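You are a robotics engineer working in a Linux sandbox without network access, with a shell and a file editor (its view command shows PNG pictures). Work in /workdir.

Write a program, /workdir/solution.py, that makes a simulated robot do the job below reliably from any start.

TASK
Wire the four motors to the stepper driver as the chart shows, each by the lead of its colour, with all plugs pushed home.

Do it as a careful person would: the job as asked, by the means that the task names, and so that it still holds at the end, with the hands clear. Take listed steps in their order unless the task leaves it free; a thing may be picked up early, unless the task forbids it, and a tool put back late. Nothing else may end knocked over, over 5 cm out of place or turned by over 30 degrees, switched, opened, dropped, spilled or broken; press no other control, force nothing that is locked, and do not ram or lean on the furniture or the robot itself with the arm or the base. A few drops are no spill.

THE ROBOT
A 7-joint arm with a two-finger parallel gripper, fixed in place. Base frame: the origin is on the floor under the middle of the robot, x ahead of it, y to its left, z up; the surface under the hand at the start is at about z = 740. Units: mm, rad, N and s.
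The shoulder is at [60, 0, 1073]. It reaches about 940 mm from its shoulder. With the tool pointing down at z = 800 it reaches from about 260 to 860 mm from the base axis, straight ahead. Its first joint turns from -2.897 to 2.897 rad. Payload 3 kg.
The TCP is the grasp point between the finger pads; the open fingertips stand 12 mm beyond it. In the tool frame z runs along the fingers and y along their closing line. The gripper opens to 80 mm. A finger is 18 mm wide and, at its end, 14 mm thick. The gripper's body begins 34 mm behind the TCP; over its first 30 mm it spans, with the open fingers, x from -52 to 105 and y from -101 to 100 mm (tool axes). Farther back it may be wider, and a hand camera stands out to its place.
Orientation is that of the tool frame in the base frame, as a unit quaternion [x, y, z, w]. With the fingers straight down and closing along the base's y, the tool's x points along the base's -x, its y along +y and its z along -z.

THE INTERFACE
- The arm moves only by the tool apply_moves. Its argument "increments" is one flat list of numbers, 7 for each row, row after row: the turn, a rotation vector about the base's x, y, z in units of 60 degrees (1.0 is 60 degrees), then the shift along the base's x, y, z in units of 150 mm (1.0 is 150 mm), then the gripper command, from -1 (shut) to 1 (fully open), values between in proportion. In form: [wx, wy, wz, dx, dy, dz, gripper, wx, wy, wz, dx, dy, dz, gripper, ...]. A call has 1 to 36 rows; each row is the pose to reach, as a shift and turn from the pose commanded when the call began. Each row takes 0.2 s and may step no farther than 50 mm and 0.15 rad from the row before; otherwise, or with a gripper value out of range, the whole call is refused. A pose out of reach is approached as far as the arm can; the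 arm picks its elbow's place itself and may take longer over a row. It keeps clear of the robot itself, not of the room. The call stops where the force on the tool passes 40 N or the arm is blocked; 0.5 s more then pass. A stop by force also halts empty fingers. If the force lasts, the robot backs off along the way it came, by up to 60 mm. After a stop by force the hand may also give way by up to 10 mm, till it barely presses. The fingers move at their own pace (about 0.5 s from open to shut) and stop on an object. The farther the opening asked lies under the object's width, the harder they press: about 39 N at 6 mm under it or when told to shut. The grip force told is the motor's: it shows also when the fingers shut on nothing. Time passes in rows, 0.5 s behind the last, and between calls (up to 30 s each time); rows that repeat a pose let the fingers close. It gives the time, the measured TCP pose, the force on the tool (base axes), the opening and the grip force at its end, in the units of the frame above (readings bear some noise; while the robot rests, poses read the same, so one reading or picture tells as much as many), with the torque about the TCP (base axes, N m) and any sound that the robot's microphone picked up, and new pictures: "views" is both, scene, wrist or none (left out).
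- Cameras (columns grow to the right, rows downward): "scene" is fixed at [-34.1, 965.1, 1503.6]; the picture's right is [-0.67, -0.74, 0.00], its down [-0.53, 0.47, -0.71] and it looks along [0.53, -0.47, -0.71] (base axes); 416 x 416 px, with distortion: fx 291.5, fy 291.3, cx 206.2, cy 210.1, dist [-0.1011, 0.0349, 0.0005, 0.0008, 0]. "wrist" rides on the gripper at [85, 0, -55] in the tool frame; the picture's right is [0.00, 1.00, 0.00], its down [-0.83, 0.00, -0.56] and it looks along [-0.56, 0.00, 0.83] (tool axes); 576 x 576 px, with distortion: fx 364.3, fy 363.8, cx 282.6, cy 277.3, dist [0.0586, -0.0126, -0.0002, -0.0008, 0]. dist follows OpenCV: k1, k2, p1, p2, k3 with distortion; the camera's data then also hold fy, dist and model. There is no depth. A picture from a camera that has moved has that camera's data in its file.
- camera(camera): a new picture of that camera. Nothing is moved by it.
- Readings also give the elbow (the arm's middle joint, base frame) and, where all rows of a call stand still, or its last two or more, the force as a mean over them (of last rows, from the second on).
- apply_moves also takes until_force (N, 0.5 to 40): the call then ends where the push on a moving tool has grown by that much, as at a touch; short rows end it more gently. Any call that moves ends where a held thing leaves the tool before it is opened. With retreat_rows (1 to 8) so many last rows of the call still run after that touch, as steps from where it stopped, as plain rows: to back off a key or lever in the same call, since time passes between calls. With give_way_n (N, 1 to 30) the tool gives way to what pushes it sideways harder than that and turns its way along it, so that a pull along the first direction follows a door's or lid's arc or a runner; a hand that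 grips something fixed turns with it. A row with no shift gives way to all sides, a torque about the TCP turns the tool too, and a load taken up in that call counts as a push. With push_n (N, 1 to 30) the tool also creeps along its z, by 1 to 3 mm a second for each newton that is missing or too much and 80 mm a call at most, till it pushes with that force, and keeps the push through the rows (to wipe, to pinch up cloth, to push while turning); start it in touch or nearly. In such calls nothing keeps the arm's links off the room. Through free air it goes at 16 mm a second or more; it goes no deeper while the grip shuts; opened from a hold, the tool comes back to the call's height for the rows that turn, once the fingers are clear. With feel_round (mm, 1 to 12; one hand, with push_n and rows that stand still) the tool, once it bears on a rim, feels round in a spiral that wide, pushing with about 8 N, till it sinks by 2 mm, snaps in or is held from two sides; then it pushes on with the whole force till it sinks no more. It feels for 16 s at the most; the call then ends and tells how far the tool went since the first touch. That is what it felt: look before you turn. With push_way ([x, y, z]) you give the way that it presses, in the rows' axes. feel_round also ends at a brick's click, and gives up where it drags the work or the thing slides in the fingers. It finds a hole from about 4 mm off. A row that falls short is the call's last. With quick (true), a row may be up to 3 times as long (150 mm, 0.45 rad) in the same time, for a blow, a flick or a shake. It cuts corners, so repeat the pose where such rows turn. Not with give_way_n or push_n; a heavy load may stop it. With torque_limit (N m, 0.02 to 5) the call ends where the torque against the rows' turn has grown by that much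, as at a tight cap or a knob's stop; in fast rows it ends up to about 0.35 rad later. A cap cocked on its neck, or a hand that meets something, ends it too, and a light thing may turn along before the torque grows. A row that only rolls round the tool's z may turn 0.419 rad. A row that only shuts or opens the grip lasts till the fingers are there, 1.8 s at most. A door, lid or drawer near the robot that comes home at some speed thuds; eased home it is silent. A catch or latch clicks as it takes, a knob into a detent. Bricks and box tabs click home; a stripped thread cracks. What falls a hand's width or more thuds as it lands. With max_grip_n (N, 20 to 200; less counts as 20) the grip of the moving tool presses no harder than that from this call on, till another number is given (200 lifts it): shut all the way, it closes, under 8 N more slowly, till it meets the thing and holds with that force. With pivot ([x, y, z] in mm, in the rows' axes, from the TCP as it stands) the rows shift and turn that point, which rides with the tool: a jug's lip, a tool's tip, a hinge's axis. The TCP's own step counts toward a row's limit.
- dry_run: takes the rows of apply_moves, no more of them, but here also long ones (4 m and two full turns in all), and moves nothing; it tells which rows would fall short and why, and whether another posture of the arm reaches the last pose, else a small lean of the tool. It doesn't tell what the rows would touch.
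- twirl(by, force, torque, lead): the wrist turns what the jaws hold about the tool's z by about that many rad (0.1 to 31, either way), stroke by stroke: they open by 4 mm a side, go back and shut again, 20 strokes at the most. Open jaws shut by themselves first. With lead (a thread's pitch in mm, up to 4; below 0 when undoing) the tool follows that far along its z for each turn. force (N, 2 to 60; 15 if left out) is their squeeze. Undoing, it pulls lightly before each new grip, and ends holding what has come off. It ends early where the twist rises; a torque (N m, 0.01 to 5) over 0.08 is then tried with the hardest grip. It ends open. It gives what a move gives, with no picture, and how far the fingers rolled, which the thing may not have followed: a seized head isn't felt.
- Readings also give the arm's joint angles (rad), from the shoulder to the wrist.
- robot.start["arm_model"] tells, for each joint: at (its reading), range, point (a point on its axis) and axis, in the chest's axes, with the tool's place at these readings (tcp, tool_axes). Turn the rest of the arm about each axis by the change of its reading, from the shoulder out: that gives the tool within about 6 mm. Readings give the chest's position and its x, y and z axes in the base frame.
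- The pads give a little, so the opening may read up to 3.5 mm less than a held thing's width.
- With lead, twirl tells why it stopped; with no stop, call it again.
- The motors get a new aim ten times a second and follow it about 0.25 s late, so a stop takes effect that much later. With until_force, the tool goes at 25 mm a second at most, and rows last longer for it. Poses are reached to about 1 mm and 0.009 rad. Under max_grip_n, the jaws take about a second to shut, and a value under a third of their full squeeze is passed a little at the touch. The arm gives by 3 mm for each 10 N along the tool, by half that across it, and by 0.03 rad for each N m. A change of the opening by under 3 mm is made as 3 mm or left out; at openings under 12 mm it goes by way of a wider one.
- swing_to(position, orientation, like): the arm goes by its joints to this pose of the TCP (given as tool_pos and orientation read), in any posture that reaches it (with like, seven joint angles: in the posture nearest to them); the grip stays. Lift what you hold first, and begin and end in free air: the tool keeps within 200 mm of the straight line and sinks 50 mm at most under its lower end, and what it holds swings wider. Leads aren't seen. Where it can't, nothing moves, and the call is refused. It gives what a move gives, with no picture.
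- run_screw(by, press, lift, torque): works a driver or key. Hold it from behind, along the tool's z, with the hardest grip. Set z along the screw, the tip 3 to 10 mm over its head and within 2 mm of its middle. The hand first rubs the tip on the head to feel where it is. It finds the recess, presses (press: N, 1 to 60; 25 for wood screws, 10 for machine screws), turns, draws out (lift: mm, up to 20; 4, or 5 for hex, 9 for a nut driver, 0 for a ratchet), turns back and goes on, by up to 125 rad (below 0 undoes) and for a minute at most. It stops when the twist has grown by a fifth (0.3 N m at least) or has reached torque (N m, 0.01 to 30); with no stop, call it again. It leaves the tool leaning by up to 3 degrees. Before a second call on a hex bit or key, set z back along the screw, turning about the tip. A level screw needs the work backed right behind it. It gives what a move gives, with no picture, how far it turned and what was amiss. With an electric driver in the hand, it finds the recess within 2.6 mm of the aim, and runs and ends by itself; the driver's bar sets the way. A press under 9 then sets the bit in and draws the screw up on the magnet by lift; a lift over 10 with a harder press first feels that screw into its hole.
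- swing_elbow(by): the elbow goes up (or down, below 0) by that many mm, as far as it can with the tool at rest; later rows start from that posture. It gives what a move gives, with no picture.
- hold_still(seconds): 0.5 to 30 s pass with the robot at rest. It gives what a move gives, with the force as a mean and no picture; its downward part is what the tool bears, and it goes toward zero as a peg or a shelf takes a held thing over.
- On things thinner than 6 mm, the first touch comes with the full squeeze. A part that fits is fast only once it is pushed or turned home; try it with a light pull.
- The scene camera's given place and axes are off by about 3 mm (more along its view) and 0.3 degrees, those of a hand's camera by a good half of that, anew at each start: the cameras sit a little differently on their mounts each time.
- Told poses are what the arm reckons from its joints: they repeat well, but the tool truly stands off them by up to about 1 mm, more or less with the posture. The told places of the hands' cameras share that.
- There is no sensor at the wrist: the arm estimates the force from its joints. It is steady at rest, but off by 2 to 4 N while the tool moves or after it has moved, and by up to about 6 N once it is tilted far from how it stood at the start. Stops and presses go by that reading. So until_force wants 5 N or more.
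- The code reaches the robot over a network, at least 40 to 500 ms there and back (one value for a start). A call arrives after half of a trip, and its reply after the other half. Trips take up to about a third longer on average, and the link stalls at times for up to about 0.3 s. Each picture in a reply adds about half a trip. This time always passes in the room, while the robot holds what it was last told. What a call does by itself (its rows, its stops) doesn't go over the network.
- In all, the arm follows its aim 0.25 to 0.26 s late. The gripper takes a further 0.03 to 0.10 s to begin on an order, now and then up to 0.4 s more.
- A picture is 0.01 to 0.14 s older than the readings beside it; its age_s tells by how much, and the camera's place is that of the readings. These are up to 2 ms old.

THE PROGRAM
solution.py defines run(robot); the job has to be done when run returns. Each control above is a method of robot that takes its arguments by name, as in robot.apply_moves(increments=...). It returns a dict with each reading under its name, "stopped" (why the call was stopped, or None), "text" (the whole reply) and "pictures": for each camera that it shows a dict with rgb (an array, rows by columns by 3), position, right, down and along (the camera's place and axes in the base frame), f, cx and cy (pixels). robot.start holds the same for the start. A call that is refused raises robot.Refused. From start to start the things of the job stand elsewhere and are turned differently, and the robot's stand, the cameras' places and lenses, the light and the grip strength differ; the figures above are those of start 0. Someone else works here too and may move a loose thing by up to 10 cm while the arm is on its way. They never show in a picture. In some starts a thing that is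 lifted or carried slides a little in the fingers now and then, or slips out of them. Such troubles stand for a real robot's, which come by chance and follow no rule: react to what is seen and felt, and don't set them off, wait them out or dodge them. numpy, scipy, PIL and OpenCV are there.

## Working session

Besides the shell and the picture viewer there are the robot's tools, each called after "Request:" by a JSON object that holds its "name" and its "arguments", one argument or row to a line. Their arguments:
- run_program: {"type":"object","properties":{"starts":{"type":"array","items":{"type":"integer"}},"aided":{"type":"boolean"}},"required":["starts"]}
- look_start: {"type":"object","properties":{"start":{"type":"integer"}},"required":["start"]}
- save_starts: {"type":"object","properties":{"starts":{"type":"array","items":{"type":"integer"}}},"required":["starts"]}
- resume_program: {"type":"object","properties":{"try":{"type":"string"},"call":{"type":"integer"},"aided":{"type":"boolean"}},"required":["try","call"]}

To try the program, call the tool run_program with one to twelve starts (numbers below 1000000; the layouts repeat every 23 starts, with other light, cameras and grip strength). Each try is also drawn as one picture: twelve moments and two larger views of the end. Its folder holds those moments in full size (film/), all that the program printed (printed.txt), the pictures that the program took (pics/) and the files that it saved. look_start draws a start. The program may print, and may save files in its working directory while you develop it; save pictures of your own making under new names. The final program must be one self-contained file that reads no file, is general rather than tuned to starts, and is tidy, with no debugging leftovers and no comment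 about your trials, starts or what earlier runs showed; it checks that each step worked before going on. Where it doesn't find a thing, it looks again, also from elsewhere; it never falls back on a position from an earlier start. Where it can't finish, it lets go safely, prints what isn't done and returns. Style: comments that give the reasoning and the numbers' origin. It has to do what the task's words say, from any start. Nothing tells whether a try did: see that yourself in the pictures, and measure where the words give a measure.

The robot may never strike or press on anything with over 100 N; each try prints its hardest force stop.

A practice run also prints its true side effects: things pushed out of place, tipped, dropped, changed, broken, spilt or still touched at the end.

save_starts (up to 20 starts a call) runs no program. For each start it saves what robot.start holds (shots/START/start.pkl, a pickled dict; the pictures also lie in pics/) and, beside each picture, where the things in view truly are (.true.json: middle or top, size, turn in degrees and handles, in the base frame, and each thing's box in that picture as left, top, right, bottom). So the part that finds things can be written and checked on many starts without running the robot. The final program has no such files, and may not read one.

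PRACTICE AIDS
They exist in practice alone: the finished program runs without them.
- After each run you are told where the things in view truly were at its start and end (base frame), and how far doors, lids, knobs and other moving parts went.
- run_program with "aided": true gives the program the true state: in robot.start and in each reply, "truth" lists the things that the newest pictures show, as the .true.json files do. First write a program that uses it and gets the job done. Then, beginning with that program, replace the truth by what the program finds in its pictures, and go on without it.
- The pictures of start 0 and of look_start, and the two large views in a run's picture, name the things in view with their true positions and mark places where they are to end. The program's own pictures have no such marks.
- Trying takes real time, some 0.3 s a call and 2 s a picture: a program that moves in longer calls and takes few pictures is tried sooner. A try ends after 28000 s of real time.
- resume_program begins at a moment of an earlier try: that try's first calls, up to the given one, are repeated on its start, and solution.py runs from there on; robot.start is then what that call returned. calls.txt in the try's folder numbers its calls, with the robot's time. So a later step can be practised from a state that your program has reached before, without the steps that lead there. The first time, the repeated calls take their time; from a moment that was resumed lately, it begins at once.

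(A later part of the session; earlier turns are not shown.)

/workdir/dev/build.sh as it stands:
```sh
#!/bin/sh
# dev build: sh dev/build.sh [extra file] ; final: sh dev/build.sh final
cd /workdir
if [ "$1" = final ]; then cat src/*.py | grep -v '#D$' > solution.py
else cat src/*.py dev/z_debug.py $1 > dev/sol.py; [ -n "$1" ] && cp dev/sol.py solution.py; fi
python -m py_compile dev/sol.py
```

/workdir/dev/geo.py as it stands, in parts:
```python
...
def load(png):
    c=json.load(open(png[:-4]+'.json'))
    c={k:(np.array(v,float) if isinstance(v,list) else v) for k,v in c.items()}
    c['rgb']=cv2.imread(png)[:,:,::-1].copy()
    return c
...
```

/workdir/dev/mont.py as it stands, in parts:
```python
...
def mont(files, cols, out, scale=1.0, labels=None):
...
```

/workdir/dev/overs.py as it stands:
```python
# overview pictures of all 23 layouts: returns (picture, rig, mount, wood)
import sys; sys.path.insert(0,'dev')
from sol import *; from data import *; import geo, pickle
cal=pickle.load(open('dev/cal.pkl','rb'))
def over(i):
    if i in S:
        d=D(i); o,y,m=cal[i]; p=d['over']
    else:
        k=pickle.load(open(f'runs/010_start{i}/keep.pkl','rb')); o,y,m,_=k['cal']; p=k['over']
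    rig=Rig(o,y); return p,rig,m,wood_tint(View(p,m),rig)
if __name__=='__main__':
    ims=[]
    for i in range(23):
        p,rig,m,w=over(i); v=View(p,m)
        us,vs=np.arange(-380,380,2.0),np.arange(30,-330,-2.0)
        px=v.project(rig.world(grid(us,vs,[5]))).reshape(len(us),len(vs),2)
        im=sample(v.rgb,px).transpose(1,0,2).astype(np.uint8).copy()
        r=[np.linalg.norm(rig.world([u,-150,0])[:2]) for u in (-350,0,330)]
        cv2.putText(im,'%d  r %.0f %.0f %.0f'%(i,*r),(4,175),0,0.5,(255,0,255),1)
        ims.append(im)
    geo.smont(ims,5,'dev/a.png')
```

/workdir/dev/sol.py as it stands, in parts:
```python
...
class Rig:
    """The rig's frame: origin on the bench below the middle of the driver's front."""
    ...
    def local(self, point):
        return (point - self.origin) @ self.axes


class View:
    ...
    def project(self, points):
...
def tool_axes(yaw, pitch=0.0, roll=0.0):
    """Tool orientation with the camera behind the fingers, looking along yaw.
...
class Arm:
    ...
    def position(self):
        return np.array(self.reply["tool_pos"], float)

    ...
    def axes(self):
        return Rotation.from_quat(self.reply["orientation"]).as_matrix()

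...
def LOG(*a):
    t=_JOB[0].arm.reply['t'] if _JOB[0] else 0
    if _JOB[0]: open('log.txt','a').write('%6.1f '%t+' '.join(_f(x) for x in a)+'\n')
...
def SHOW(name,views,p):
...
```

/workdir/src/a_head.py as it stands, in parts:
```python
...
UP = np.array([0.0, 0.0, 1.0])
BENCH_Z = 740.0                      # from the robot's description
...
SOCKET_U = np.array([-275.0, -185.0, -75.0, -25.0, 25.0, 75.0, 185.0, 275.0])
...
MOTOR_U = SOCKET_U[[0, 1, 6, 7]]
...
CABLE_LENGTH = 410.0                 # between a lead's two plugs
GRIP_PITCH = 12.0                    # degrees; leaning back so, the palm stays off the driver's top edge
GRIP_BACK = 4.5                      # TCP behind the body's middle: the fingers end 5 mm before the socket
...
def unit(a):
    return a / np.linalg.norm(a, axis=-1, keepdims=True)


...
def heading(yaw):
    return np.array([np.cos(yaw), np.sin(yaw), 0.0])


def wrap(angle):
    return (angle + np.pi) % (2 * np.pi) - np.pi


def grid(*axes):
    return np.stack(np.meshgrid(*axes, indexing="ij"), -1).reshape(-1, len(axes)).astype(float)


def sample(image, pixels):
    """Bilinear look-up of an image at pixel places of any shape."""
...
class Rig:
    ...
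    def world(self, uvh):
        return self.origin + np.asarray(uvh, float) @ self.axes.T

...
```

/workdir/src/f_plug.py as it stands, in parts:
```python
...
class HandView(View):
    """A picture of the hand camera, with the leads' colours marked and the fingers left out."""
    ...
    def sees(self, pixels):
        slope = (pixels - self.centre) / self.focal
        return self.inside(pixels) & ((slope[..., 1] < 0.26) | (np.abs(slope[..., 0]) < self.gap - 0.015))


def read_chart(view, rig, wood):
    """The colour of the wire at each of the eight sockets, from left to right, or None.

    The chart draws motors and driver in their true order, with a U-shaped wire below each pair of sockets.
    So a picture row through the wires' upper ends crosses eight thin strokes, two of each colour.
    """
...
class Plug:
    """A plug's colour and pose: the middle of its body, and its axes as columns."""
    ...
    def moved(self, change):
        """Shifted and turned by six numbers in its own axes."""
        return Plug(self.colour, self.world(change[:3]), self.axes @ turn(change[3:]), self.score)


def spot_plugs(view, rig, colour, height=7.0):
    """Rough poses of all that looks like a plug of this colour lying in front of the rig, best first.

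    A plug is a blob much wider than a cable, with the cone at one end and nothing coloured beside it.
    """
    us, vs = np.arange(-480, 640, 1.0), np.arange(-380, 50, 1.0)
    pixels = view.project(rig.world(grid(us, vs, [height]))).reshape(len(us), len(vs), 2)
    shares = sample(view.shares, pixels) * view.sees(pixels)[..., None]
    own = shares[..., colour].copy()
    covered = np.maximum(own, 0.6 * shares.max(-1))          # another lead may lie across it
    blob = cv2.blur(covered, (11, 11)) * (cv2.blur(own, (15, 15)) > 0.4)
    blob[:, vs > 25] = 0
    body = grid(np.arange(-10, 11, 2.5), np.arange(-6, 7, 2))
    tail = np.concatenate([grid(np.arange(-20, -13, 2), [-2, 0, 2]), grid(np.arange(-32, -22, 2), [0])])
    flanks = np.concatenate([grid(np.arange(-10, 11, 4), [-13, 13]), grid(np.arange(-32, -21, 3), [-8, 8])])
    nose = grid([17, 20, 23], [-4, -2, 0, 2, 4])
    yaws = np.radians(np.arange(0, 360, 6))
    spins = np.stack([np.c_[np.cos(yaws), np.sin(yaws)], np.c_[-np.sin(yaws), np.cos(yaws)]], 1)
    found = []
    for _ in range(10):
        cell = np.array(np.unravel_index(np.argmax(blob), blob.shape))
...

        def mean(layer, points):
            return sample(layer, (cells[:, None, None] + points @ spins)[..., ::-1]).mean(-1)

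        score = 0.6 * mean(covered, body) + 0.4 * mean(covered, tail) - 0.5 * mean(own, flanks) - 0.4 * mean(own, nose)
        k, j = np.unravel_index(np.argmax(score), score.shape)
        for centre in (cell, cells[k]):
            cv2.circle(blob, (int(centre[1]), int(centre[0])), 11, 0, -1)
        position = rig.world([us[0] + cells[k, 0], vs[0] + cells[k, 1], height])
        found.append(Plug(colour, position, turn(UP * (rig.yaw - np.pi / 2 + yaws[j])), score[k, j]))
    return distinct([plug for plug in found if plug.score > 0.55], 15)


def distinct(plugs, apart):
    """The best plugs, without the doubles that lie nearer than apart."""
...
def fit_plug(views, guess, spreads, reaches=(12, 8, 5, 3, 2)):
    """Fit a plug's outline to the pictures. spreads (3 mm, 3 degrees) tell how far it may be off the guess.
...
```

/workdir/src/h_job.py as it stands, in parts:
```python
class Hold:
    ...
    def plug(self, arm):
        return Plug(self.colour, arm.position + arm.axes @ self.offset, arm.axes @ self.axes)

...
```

View /workdir/dev/a.png

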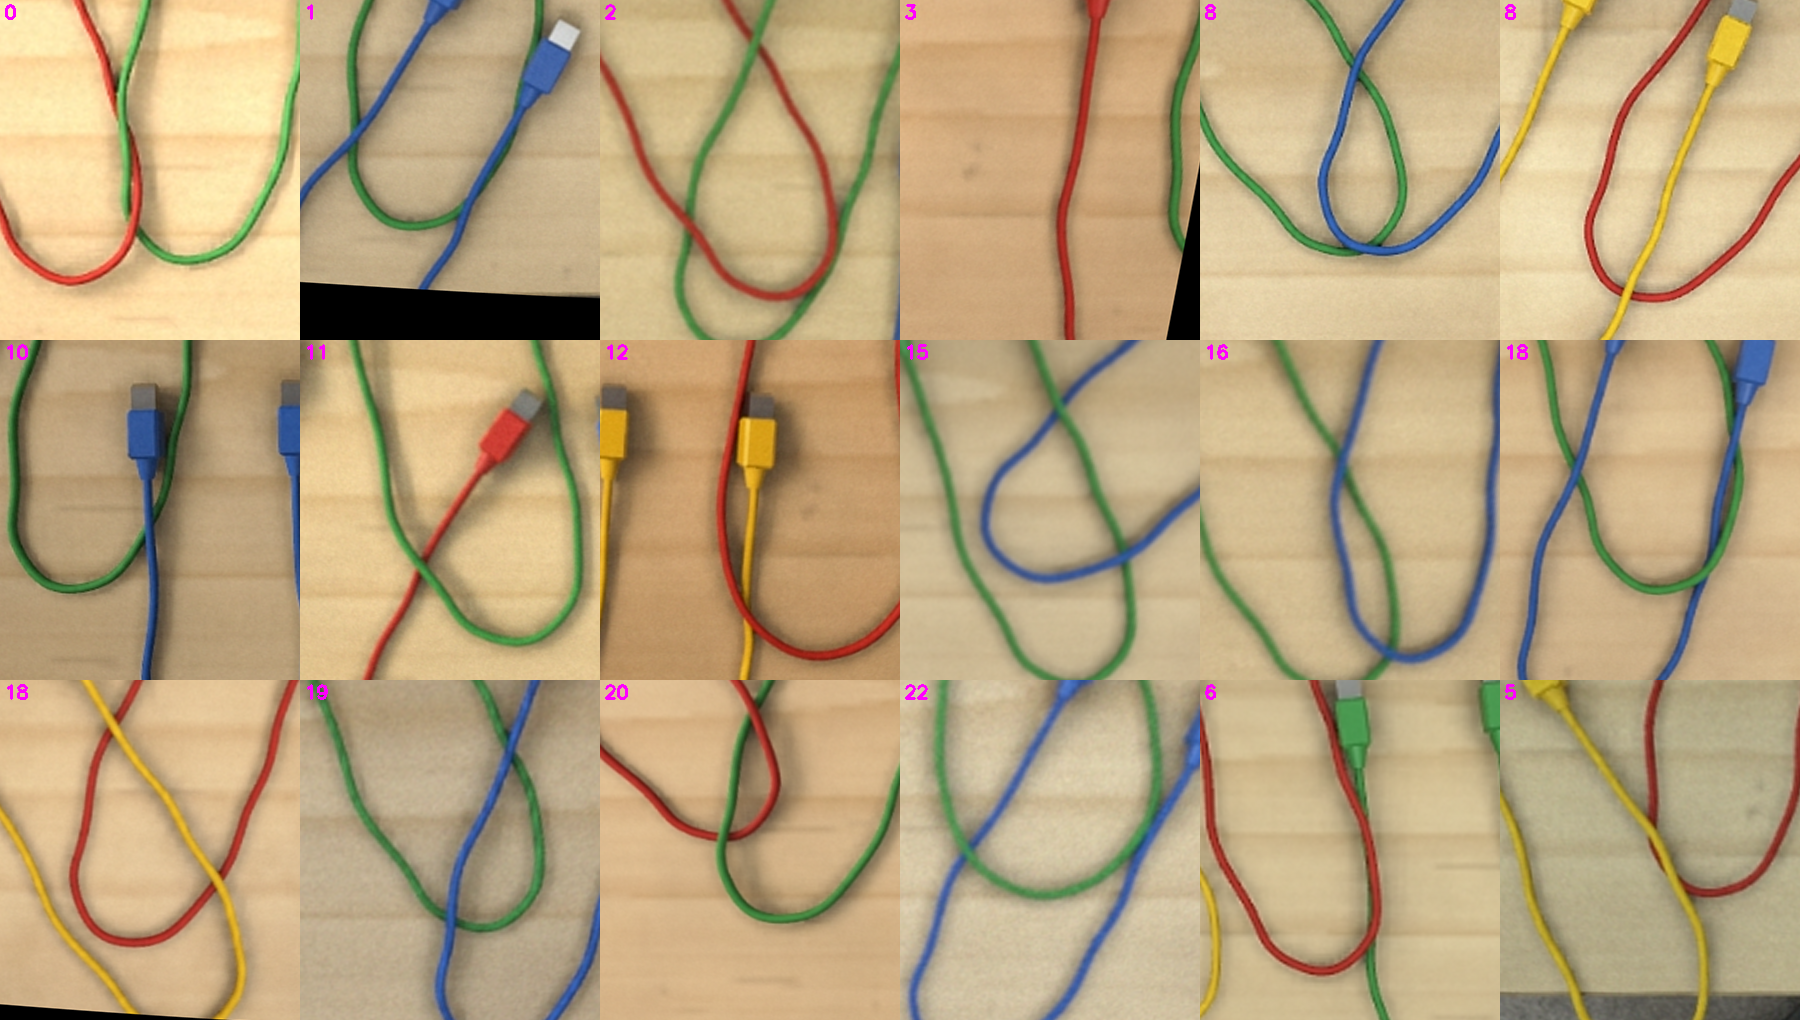

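```bash
cd /workdir && grep -h "shut cable\|shut front" runs/0{09,10}*/log.txt; grep -B4 -A1 "shut cable" runs/010_start{19,21}/log.txt | grep -v nose | cut -c16-190; python - <<'E'
import sys,glob,json,pickle; sys.path.insert(0,'dev')
from sol import *; from mont import mont
ims=[];lab=[]
for s in (19,21):
    run=f'runs/010_start{s}'; o,y,m,w=pickle.load(open(run+'/keep.pkl','rb'))['cal']; rig=Rig(o,y)
    fs=sorted(glob.glob(run+'/pics/*wrist.json')); J=[json.load(open(f)) for f in fs]
    for k,j in enumerate(J):
        h=rig.local(np.array(j['position']))[2]
        if 66<h<69.5 and abs(j['along'][2]+0.83)<0.02:
            ims+=[fs[i][:-4]+'png' for i in range(k-3,k+1)]; lab+=['%d %s'%(s,fs[i][-14:-11]) for i in range(k-3,k+1)]
print(lab); mont(ims[:12],4,'dev/a.png',0.7,lab)
E
```

```text
 244.3   shut cable width 3.50 22.9 [0.12 -0.01 0.10]
 265.0   shut cable width 3.50 23.2 [0.58 0.29 0.40]
 286.8   shut cable width 3.50 22.4 [0.43 -0.47 0.40]
 342.2   shut cable width 2.90 41.5 [0.31 0.31 -0.30]
 365.0   shut cable width 2.70 40.9 [-0.07 0.21 -0.60]
 389.8   shut cable width 2.90 41.5 [0.37 -0.04 0.60]
 453.6   shut cable width 5.20 40.5 [-0.41 0.27 0.40]
 131.2   shut cable width 2.40 38.8 [-0.16 0.43 0.30]
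 168.9   shut cable width 3.80 38.3 [-0.52 -0.03 -0.50]
 394.0   shut cable width 2.40 38.9 [0.25 0.17 0.00]
 416.7   shut cable width 3.10 38.8 [0.03 -0.22 0.00]
 205.2   shut cable width 3.60 22.0 [0.25 -0.02 -0.50]
 123.5   shut cable width 3.10 33.5 [0.03 -0.65 -0.30]
 395.6   shut cable width 3.40 34.1 [-0.14 0.30 -0.50]
 168.6   shut cable width 0.00 20.3 [-0.18 -0.04 -0.40]
 263.1   shut cable width 3.40 43.1 [0.29 -0.00 -0.30]
9/log.txt- 113.9   grasps flat 2.21 [[cable 11.2 0.80 22 25.0] [cable 11.4 0.80 22 23.8]]
9/log.txt- 118.0   hover [0.51 0.07 0.01] 1.00
9/log.txt: 123.5   shut cable width 3.10 33.5 [0.03 -0.65 -0.30]
9/log.txt- 133.8 loose red 1 [[[-42.0 -76.0] -48.0 0.99]]

9/log.txt- 385.9   grasps flat 1.91 [[cable 14.1 0.80 22 24.8] [body 14.5 3.68 30 22.9]]
9/log.txt- 390.2   hover [-0.53 -0.53 -0.02] 0.23
9/log.txt: 395.6   shut cable width 3.40 34.1 [-0.14 0.30 -0.50]
9/log.txt- 407.4 loose yellow 1 [[[-179 -172] 72.0 0.99]]

1/log.txt- 254.3   grasps flat 2.47 [[cable 12.0 0.80 22 -24.8] [cable 13.7 0.80 22 -26.5]]
1/log.txt- 258.2   hover [0.41 -0.24 -0.03] 0.66
1/log.txt: 263.1   shut cable width 3.40 43.1 [0.29 -0.00 -0.30]
1/log.txt- 272.7 loose green 1 [[[-87.0 -133] -30.0 1.00]]
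['19 061', '19 062', '19 065', '19 067', '19 202', '19 203', '19 206', '19 208', '21 148', '21 149', '21 152', '21 154']
```

View /workdir/dev/a.png

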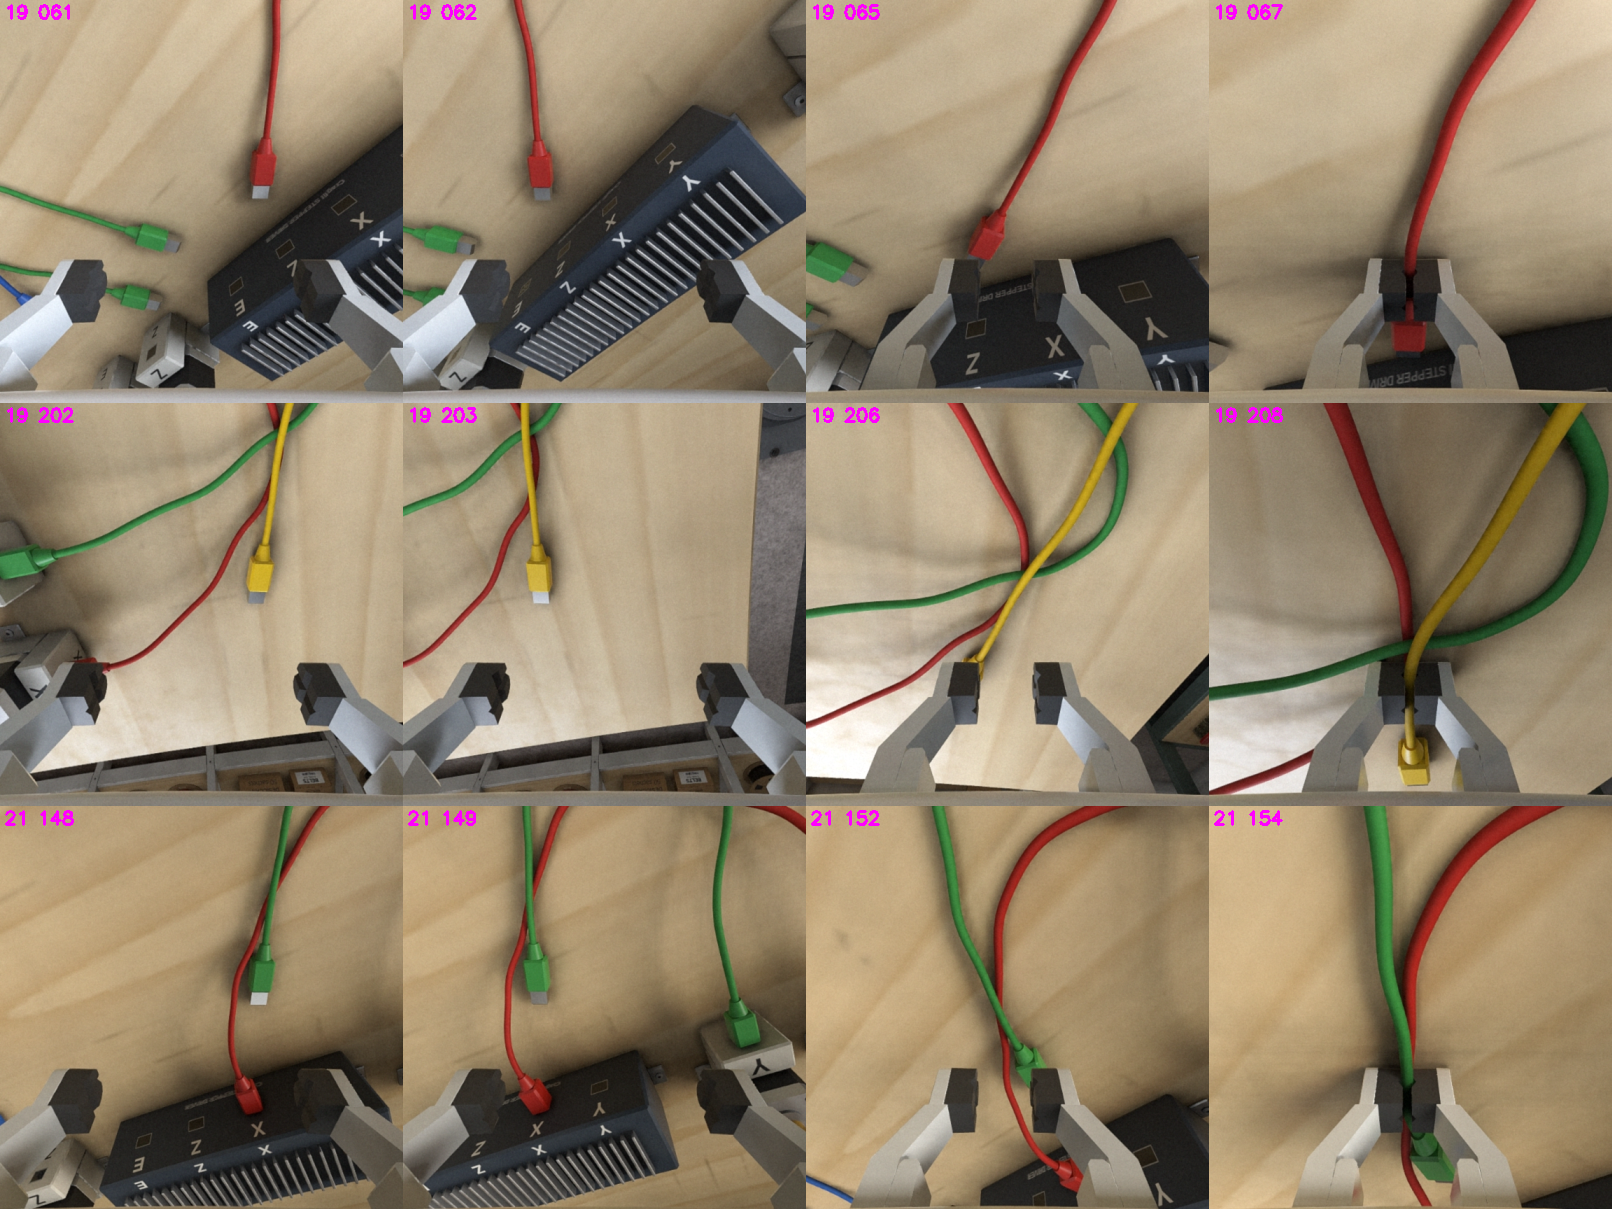

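```bash
cd /workdir && cp -r src dev/src_v1 && python - <<'E'
s=open('src/f_plug.py').read()
a=s.index("def spot_plugs("); b=s.index("    body = grid(np.arange(-10, 11, 2.5)")
s=s[:a]+'''PLAN_U, PLAN_V = np.arange(-480, 640, 1.0), np.arange(-380, 50, 1.0)     # the bench before the rig, in mm cells


def plan(view, rig):
    """The colours in a picture, laid out on the bench at the height of a lying plug's middle."""
    pixels = view.project(rig.world(grid(PLAN_U, PLAN_V, [7]))).reshape(len(PLAN_U), len(PLAN_V), 2)
    return sample(view.shares, pixels) * view.sees(pixels)[..., None]


def spot_plugs(shares, rig, colour):
    """Rough poses of all that looks like a plug of this colour in a plan, best first.

    A plug is a blob much wider than a cable, with the cone at one end and nothing coloured beside it.
    """
    own = shares[..., colour].copy()
    covered = np.maximum(own, 0.6 * shares.max(-1))          # another lead may lie across it
    blob = cv2.blur(covered, (11, 11)) * (cv2.blur(own, (15, 15)) > 0.4)
    blob[:, PLAN_V > 25] = 0
'''+s[b:]
s=s.replace("rig.world([us[0] + cells[k, 0], vs[0] + cells[k, 1], height])","rig.world([PLAN_U[0] + cells[k, 0], PLAN_V[0] + cells[k, 1], 7])")
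s=s.replace('''< self.gap - 0.015))
''','''< self.gap - 0.015))

    def held_edge(self, colour):
        """The picture row from which on a held plug fills the gap between the pads."""
        x, y = self.centre.astype(int)
        widths = (self.shares[y - 27:y + 190, x - 45:x + 46, colour] > 0.35).sum(1)
        return np.argmax(widths >= 0.78 * np.percentile(widths, 80))
''')
s+='''

def measure_plug(views, rough, rig):
    """A loose plug's pose from two close pictures, or None if they don't show it near the rough pose."""
    spreads = [8, 8, 6, 12, 10, 15]
    fits = [fit_plug(views, rough, spreads)]
    if fits[0].score < 0.7:
        # It may lean on another lead or hang in the air: start again from where the two sight lines meet.
        guesses = [rough]
        seen = [[plug for plug in spot_plugs(plan(view, rig), rig, rough.colour)
                 if np.linalg.norm(plug.position - rough.position) < 45] for view in views]
        if all(seen):
            rays = [unit(plugs[0].position - view.position) for plugs, view in zip(seen, views)]
            across = [np.eye(3) - np.outer(ray, ray) for ray in rays]
            point = np.linalg.solve(sum(across), sum(matrix @ view.position for matrix, view in zip(across, views)))
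            guesses += [Plug(rough.colour, point, plugs[0].axes) for plugs in seen]
        fits += [fit_plug(views, guess.moved([0, 0, 2, roll, tilt, 0]), spreads) for guess in guesses
                 for roll, tilt in ((0, 0), (0.5, 0), (-0.5, 0), (0, 0.4), (0, -0.4))]
    best = max(fits, key=lambda fit: fit.score)
    LOG("  measured", rig.local(best.position), np.degrees(wrap(best.yaw - rig.yaw)), "rise", best.rise, "roll", best.roll, "score", best.score, len(fits))  #D
    SHOW("inspect", views, best)  #D
    return best if best.score > 0.45 else None
'''
open('src/f_plug.py','w').write(s)
E
cat > src/g_bench.py <<'E'


def under_loop(sockets, places):
    """Whether places (u, v) lie in or within a finger's reach (35 mm) of the loop that a wired lead will form."""
    left, right = SOCKET_U[sockets]
    half = (right - left) / 2
    depth = 22 + np.sqrt(max((CABLE_LENGTH / 2) ** 2 - half ** 2, 0))
    return (np.abs(places[..., 0] - left - half) / (half + 35)) ** 2.5 + (np.abs(places[..., 1]) / (depth + 30)) ** 2.5 < 1


def widen(mask, radius):
    return cv2.distanceTransform((~mask).astype(np.uint8), cv2.DIST_L2, 3) <= radius


def pieces(mask):
    """The connected parts of a mask as numbers from 1 on, without specks of under 40 square mm."""
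    _, labels, stats, _ = cv2.connectedComponentsWithStats(mask.astype(np.uint8))
    return np.where(stats[labels, cv2.CC_STAT_AREA] >= 40, labels, 0)


class Bench:
    """Where the leads lie, from pictures taken from above."""

    def __init__(self, views, plans, rig):
        self.views, self.rig = views, rig
        self.plugs = [distinct([plug for shares in plans for plug in spot_plugs(shares, rig, colour)], 18)
                      for colour in range(4)]
        self.crossings = set()               # (upper, lower) colours
        masks = np.zeros((4, len(PLAN_U), len(PLAN_V)), bool)
        for shares in plans:
            parts = [pieces((shares[..., colour] > 0.35) & (PLAN_V < 0)) for colour in range(4)]
            masks |= np.array(parts) > 0
            self.crossings |= self.find_crossings(parts)
        self.distances = [cv2.distanceTransform((~mask).astype(np.uint8), cv2.DIST_L2, 3) for mask in masks]

    @staticmethod
    def find_crossings(parts):
        """A lead lies on another where it fills a break in it. At a flat angle the break is up to 50 mm long."""
        found = set()
        for lower, labels in enumerate(parts):
            own = labels > 0
            count, near = len(np.unique(labels[own])), widen(own, 25)
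            for upper in range(4):
                if upper != lower and count > 1:
                    joined = pieces(own | widen(parts[upper] > 0, 3) & near)
                    if len(np.unique(joined[own])) < count:
                        found.add((upper, lower))
        return found

    def covered(self, colour):
        return any(lower == colour for _, lower in self.crossings)

    def place(self, plug):
        return self.rig.local(plug.position)[:2]

    def distance(self, colour, places):
        """From places (u, v) to the nearest part of a lead."""
        return sample(self.distances[colour], (places - [PLAN_U[0], PLAN_V[0]])[..., ::-1])

    def crowding(self, colour, places):
        """By how many mm other leads reach into the room that the fingers need round a plug at these places."""
        return sum(np.maximum(38 - self.distance(other, places), 0) for other in range(4) if other != colour)
E
git mv 2>/dev/null; rm src/g_grasp.py; cat > src/h_grasp.py <<'E'


def shown_at(views, points):
    """For each point and colour: whether all pictures that see the point show it there, and whether any does."""
    least, most = np.ones(points.shape[:-1] + (4,)), np.zeros(points.shape[:-1] + (4,))
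    for view in views:
        pixels = view.project(points)
        shares, visible = sample(view.shares, pixels), view.sees(pixels)[..., None]
        least, most = np.where(visible, np.minimum(least, shares), least), np.maximum(most, shares * visible)
    return np.minimum(least, most) > 0.4, most > 0.4


def trace_cable(views, plug, length):
    """Follow the cable from the plug's cone in steps of 5 mm: (point, heading toward the plug) for each."""
    point, yaw, trail = plug.world([-22, 0, 0]), plug.yaw, []
    bends = np.radians(np.arange(-24, 25, 3))
    for _ in range(int(length / 5)):
        point = point - UP * min(max(0.6, 0.12 * (point[2] - BENCH_Z)), point[2] - BENCH_Z - 2.2)    # it sinks to the bench
        ways = np.array([-heading(yaw + bend) for bend in bends])
        probes = point + ways[:, None] * np.array([4, 7, 10, 13, 16])[:, None]
        support, seen = np.zeros(len(bends)), 0
        for view in views:
            pixels = view.project(probes)
            if view.sees(pixels).all():
                shares = sample(view.shares, pixels)
                support += np.maximum(shares[..., plug.colour], 0.4 * shares.max(-1)).mean(1)
                seen += 1
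        if not seen or support.max() < 0.3 * seen:
            break
        yaw += np.average(bends, weights=np.maximum(support - 0.8 * support.max(), 0))
        point = point - 5 * heading(yaw)
        trail.append((point, yaw))
    return trail


# The rig as boxes (middle u, half width, front v, top h): driver, its fins, and each motor's socket block,
# body and shaft. All reach back to v = 70.
RIG_BOXES = np.array([(0, 110, 0, 62), (0, 110, 13, 70)]
                     + [(u,) + box for u in MOTOR_U for box in ((22, 0, 46), (24, 22, 67), (10, 35, 86))])


def hits_rig(rig, position, axes, opening):
    """Whether the hand comes within 2.5 mm of the rig: fingers, their slanting links and the palm."""
    half = opening / 2
    side = np.concatenate([grid([-9, 9], [half, half + 7, half + 14], [12, 0, -10]),
                           grid([-11, 11], [half + 14, half + 28], [-22]),
                           grid([-18, 18], np.arange(0, 101, 10), [-36]), grid([-36], [0, 20, 40], [-44])])
    u, v, h = rig.local(position + np.concatenate([side, side * [1, -1, 1]]) @ axes.T).T[..., None]
    middle, width, front, top = RIG_BOXES.T
    return np.any((np.abs(u - middle) < width + 2.5) & (v > front - 2.5) & (v < 72) & (h < top + 2.5))


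def wrist_turn(position, yaw):
    """The hand's heading from the arm's plane, in degrees; the last joint allows -115 to 210."""
    return np.degrees(wrap(yaw - np.arctan2(position[1], position[0]) - 0.83) + 0.83)


def wrist_limited(position, yaw, low=-105, high=195):
    """The heading nearest to yaw that keeps the last joint off its stops."""
    now = wrist_turn(position, yaw)
    return yaw + np.radians(np.clip(now, low, high) - now)


def tip_depth(pitch):
    """How far below the TCP the fingertips' lowest edge stands (12 mm long, 18 mm wide)."""
    return 12 * np.cos(np.radians(pitch)) + 9 * abs(np.sin(np.radians(pitch)))


class Grasp:
    """A way to take a lead at a point, back mm behind its plug's middle, where it runs along yaw.

    The hand may be twisted off that line (the jaws then square the plug) or rolled, to keep the palm off
    the rig. Only a nearly straight grasp of the body is true enough to be carried on into a socket.
    """

    def __init__(self, point, back, yaw, twist, pitch, roll, tip_h, opening, cost):
        self.back, self.pitch, self.opening, self.tip_h, self.cost = back, pitch, opening, tip_h, cost
        self.yaw, self.reversed, self.on_cable = yaw + twist, abs(twist) > 2, back > 22
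        self.true = abs(twist) < 0.25 and not roll and 0 < back < 10
        self.axes = tool_axes(self.yaw, pitch, roll)
        lean = np.sin(np.radians(roll))
        self.position = (np.r_[point[:2], BENCH_Z + tip_h + tip_depth(pitch) + (opening / 2 + 14) * abs(lean)]
                         - 10 * lean * heading(self.yaw + np.pi / 2))

    def hindrance(self, views, plug, others):
        """What other leads add to the cost.

        A cable that is shut in with the plug would be carried off and torn from its socket. Under a finger it
        only gives way, and fingertips that stay 6 mm over the bench pass over it. Another plug stops the finger.
        """
        reach = self.opening / 2 + 15
        cells = grid(np.arange(-10, 11, 2.5), np.linspace(-reach, reach, 25), [2.5, 9, 15, 21, 28, 36])
        points = self.position * [1, 1, 0] + cells @ [heading(self.yaw), heading(self.yaw + np.pi / 2), UP] + BENCH_Z * UP
        surely, maybe = (np.delete(shown, plug.colour, -1).any(-1) for shown in shown_at(views, points))
        between, lying = np.abs(cells[:, 1]) < self.opening / 2, cells[:, 2] < 5
        cost = (surely * (cells[:, 2] > self.tip_h - 2) * np.where(between, 0.5, np.where(lying, 0.3, 0.04))).sum()
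        if self.on_cable:                    # here a second cable can hide under the first, and the jaws can't feel it
            cost += 3 * (maybe & (cells[:, 2] < 16)).sum()
        for other in others:
            inner = (points[lying & ~between] - other.position) @ other.axes
            if other.position[2] + 7 > BENCH_Z + self.tip_h:
                cost += min(1.5 * np.sum((np.abs(inner[:, 0] - 3) < 21) & (np.abs(inner[:, 1]) < 7)), 15)
        return cost


def list_grasps(views, plug, others, rig):
    """All grasps of a plug that the wrist allows and that keep clear of the rig, cheapest first."""
    grasps = []
    under = max(rig.local(plug.position)[2] - 7, 0)
    pitch = np.clip(GRIP_PITCH + plug.rise, 0, 28) if abs(plug.rise) > 5 else GRIP_PITCH
    for tip_h, depth_cost in ((under + 2, 0), (max(under + 2, 6), 1)):
        for twist, opening, twist_cost in [(0, 30, 0), (0, 22, 0.5)] + [
                (sense * twist, opening, cost) for sense in (-1, 1) for twist, opening, cost in
                ((0.2, 26, 2), (0.4, 30, 5), (0.6, 33, 7))]:
            for back, back_cost in ((GRIP_BACK - 7 * abs(twist), 0), (GRIP_BACK + 3.5, 1.5)):
                for roll in (0, -12, 12) if not depth_cost else (0,):
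                    grasps.append(Grasp(plug.world([-back, 0, 0]), back, plug.yaw, twist, pitch, roll, tip_h, opening,
                                        depth_cost + twist_cost + back_cost + abs(roll) / 2))
        grasps.append(Grasp(plug.world([3, 0, 0]), -3, plug.yaw, 0, 0, 0, tip_h, 22, 6 + depth_cost))
        grasps.append(Grasp(plug.position, 0, plug.yaw, np.pi, 0, 0, tip_h, 26, 7 + depth_cost))
    for k, (point, yaw) in enumerate(trace_cable(views, plug, 160)):
        for twist in (0, 0.4, -0.4, 0.8, -0.8, np.pi):
            grasps.append(Grasp(point, 27 + 5 * k, yaw, twist, 0, 0, 0.8, 22 + 12 * abs(np.sin(twist)),
                                12 + 0.2 * k + 3 * min(abs(twist), 1)))
    grasps = [grasp for grasp in grasps if -105 < wrist_turn(grasp.position, grasp.yaw) < 195
              and not hits_rig(rig, grasp.position, grasp.axes, grasp.opening)]
    for grasp in grasps:
        grasp.cost += grasp.hindrance(views, plug, others)
    return sorted(grasps, key=lambda grasp: grasp.cost)
E
sed -i 's/^GRIP_BACK = 4.5  .*/GRIP_BACK = 3.5                      # TCP behind the body'"'"'s middle: the fingers end 4 mm before the socket/' src/a_head.py
mv src/h_job.py dev/h_job_old.py
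cat > dev/t_cross2.py <<'E'
import sys,time; sys.path.insert(0,'dev')
from overs import *
for i in range(23):
    p,rig,m,w=over(i); sets=[[p]]
    if i in S: d=D(i); sets+=[[d['surveyL'],d['surveyR']]]
    out=[]
    for ps in sets:
        t=time.time(); vs=[HandView(q,m,w,80) for q in ps]; b=Bench(vs,[plan(v,rig) for v in vs],rig)
        out.append(' '.join('rgby'[a]+'>'+'rgby'[c] for a,c in sorted(b.crossings))+' '+''.join(str(len(x)) for x in b.plugs)+' %.1fs'%(time.time()-t))
    print(i,' | '.join(out))
E
sh dev/build.sh; python dev/t_cross2.py
```

```text
0 r>g g>r 2222 1.7s
1 b>g 2222 1.4s | b>g 2222 1.8s
2 r>g g>r 2222 1.4s
3 r>g 2222 1.6s | r>g 2222 2.6s
4  2222 1.4s |  2222 2.0s
5 y>r 2222 1.8s
6  2222 1.7s
7  2222 2.3s |  2222 1.9s
8 b>g y>r 2222 1.2s | b>g y>r 2222 1.8s
9  2222 1.4s
10 b>g 2222 1.4s | b>g 2222 2.3s
11 g>r 3222 2.0s | g>r 2222 2.6s
12 r>y y>r 2222 1.8s | r>y 2222 2.5s
13  2222 1.4s
14  2222 1.5s |  2222 2.0s
15 g>b b>g 2222 1.1s
16 b>g 2222 1.1s
17  2222 1.3s |  2222 2.3s
18 g>b b>g y>r 2222 1.3s | g>b b>g y>r 2222 2.0s
19 b>g 2222 1.8s
20 r>g g>r 2222 1.8s | r>g g>r 2222 2.4s
21  2222 1.8s
22 g>b 2222 1.4s
```

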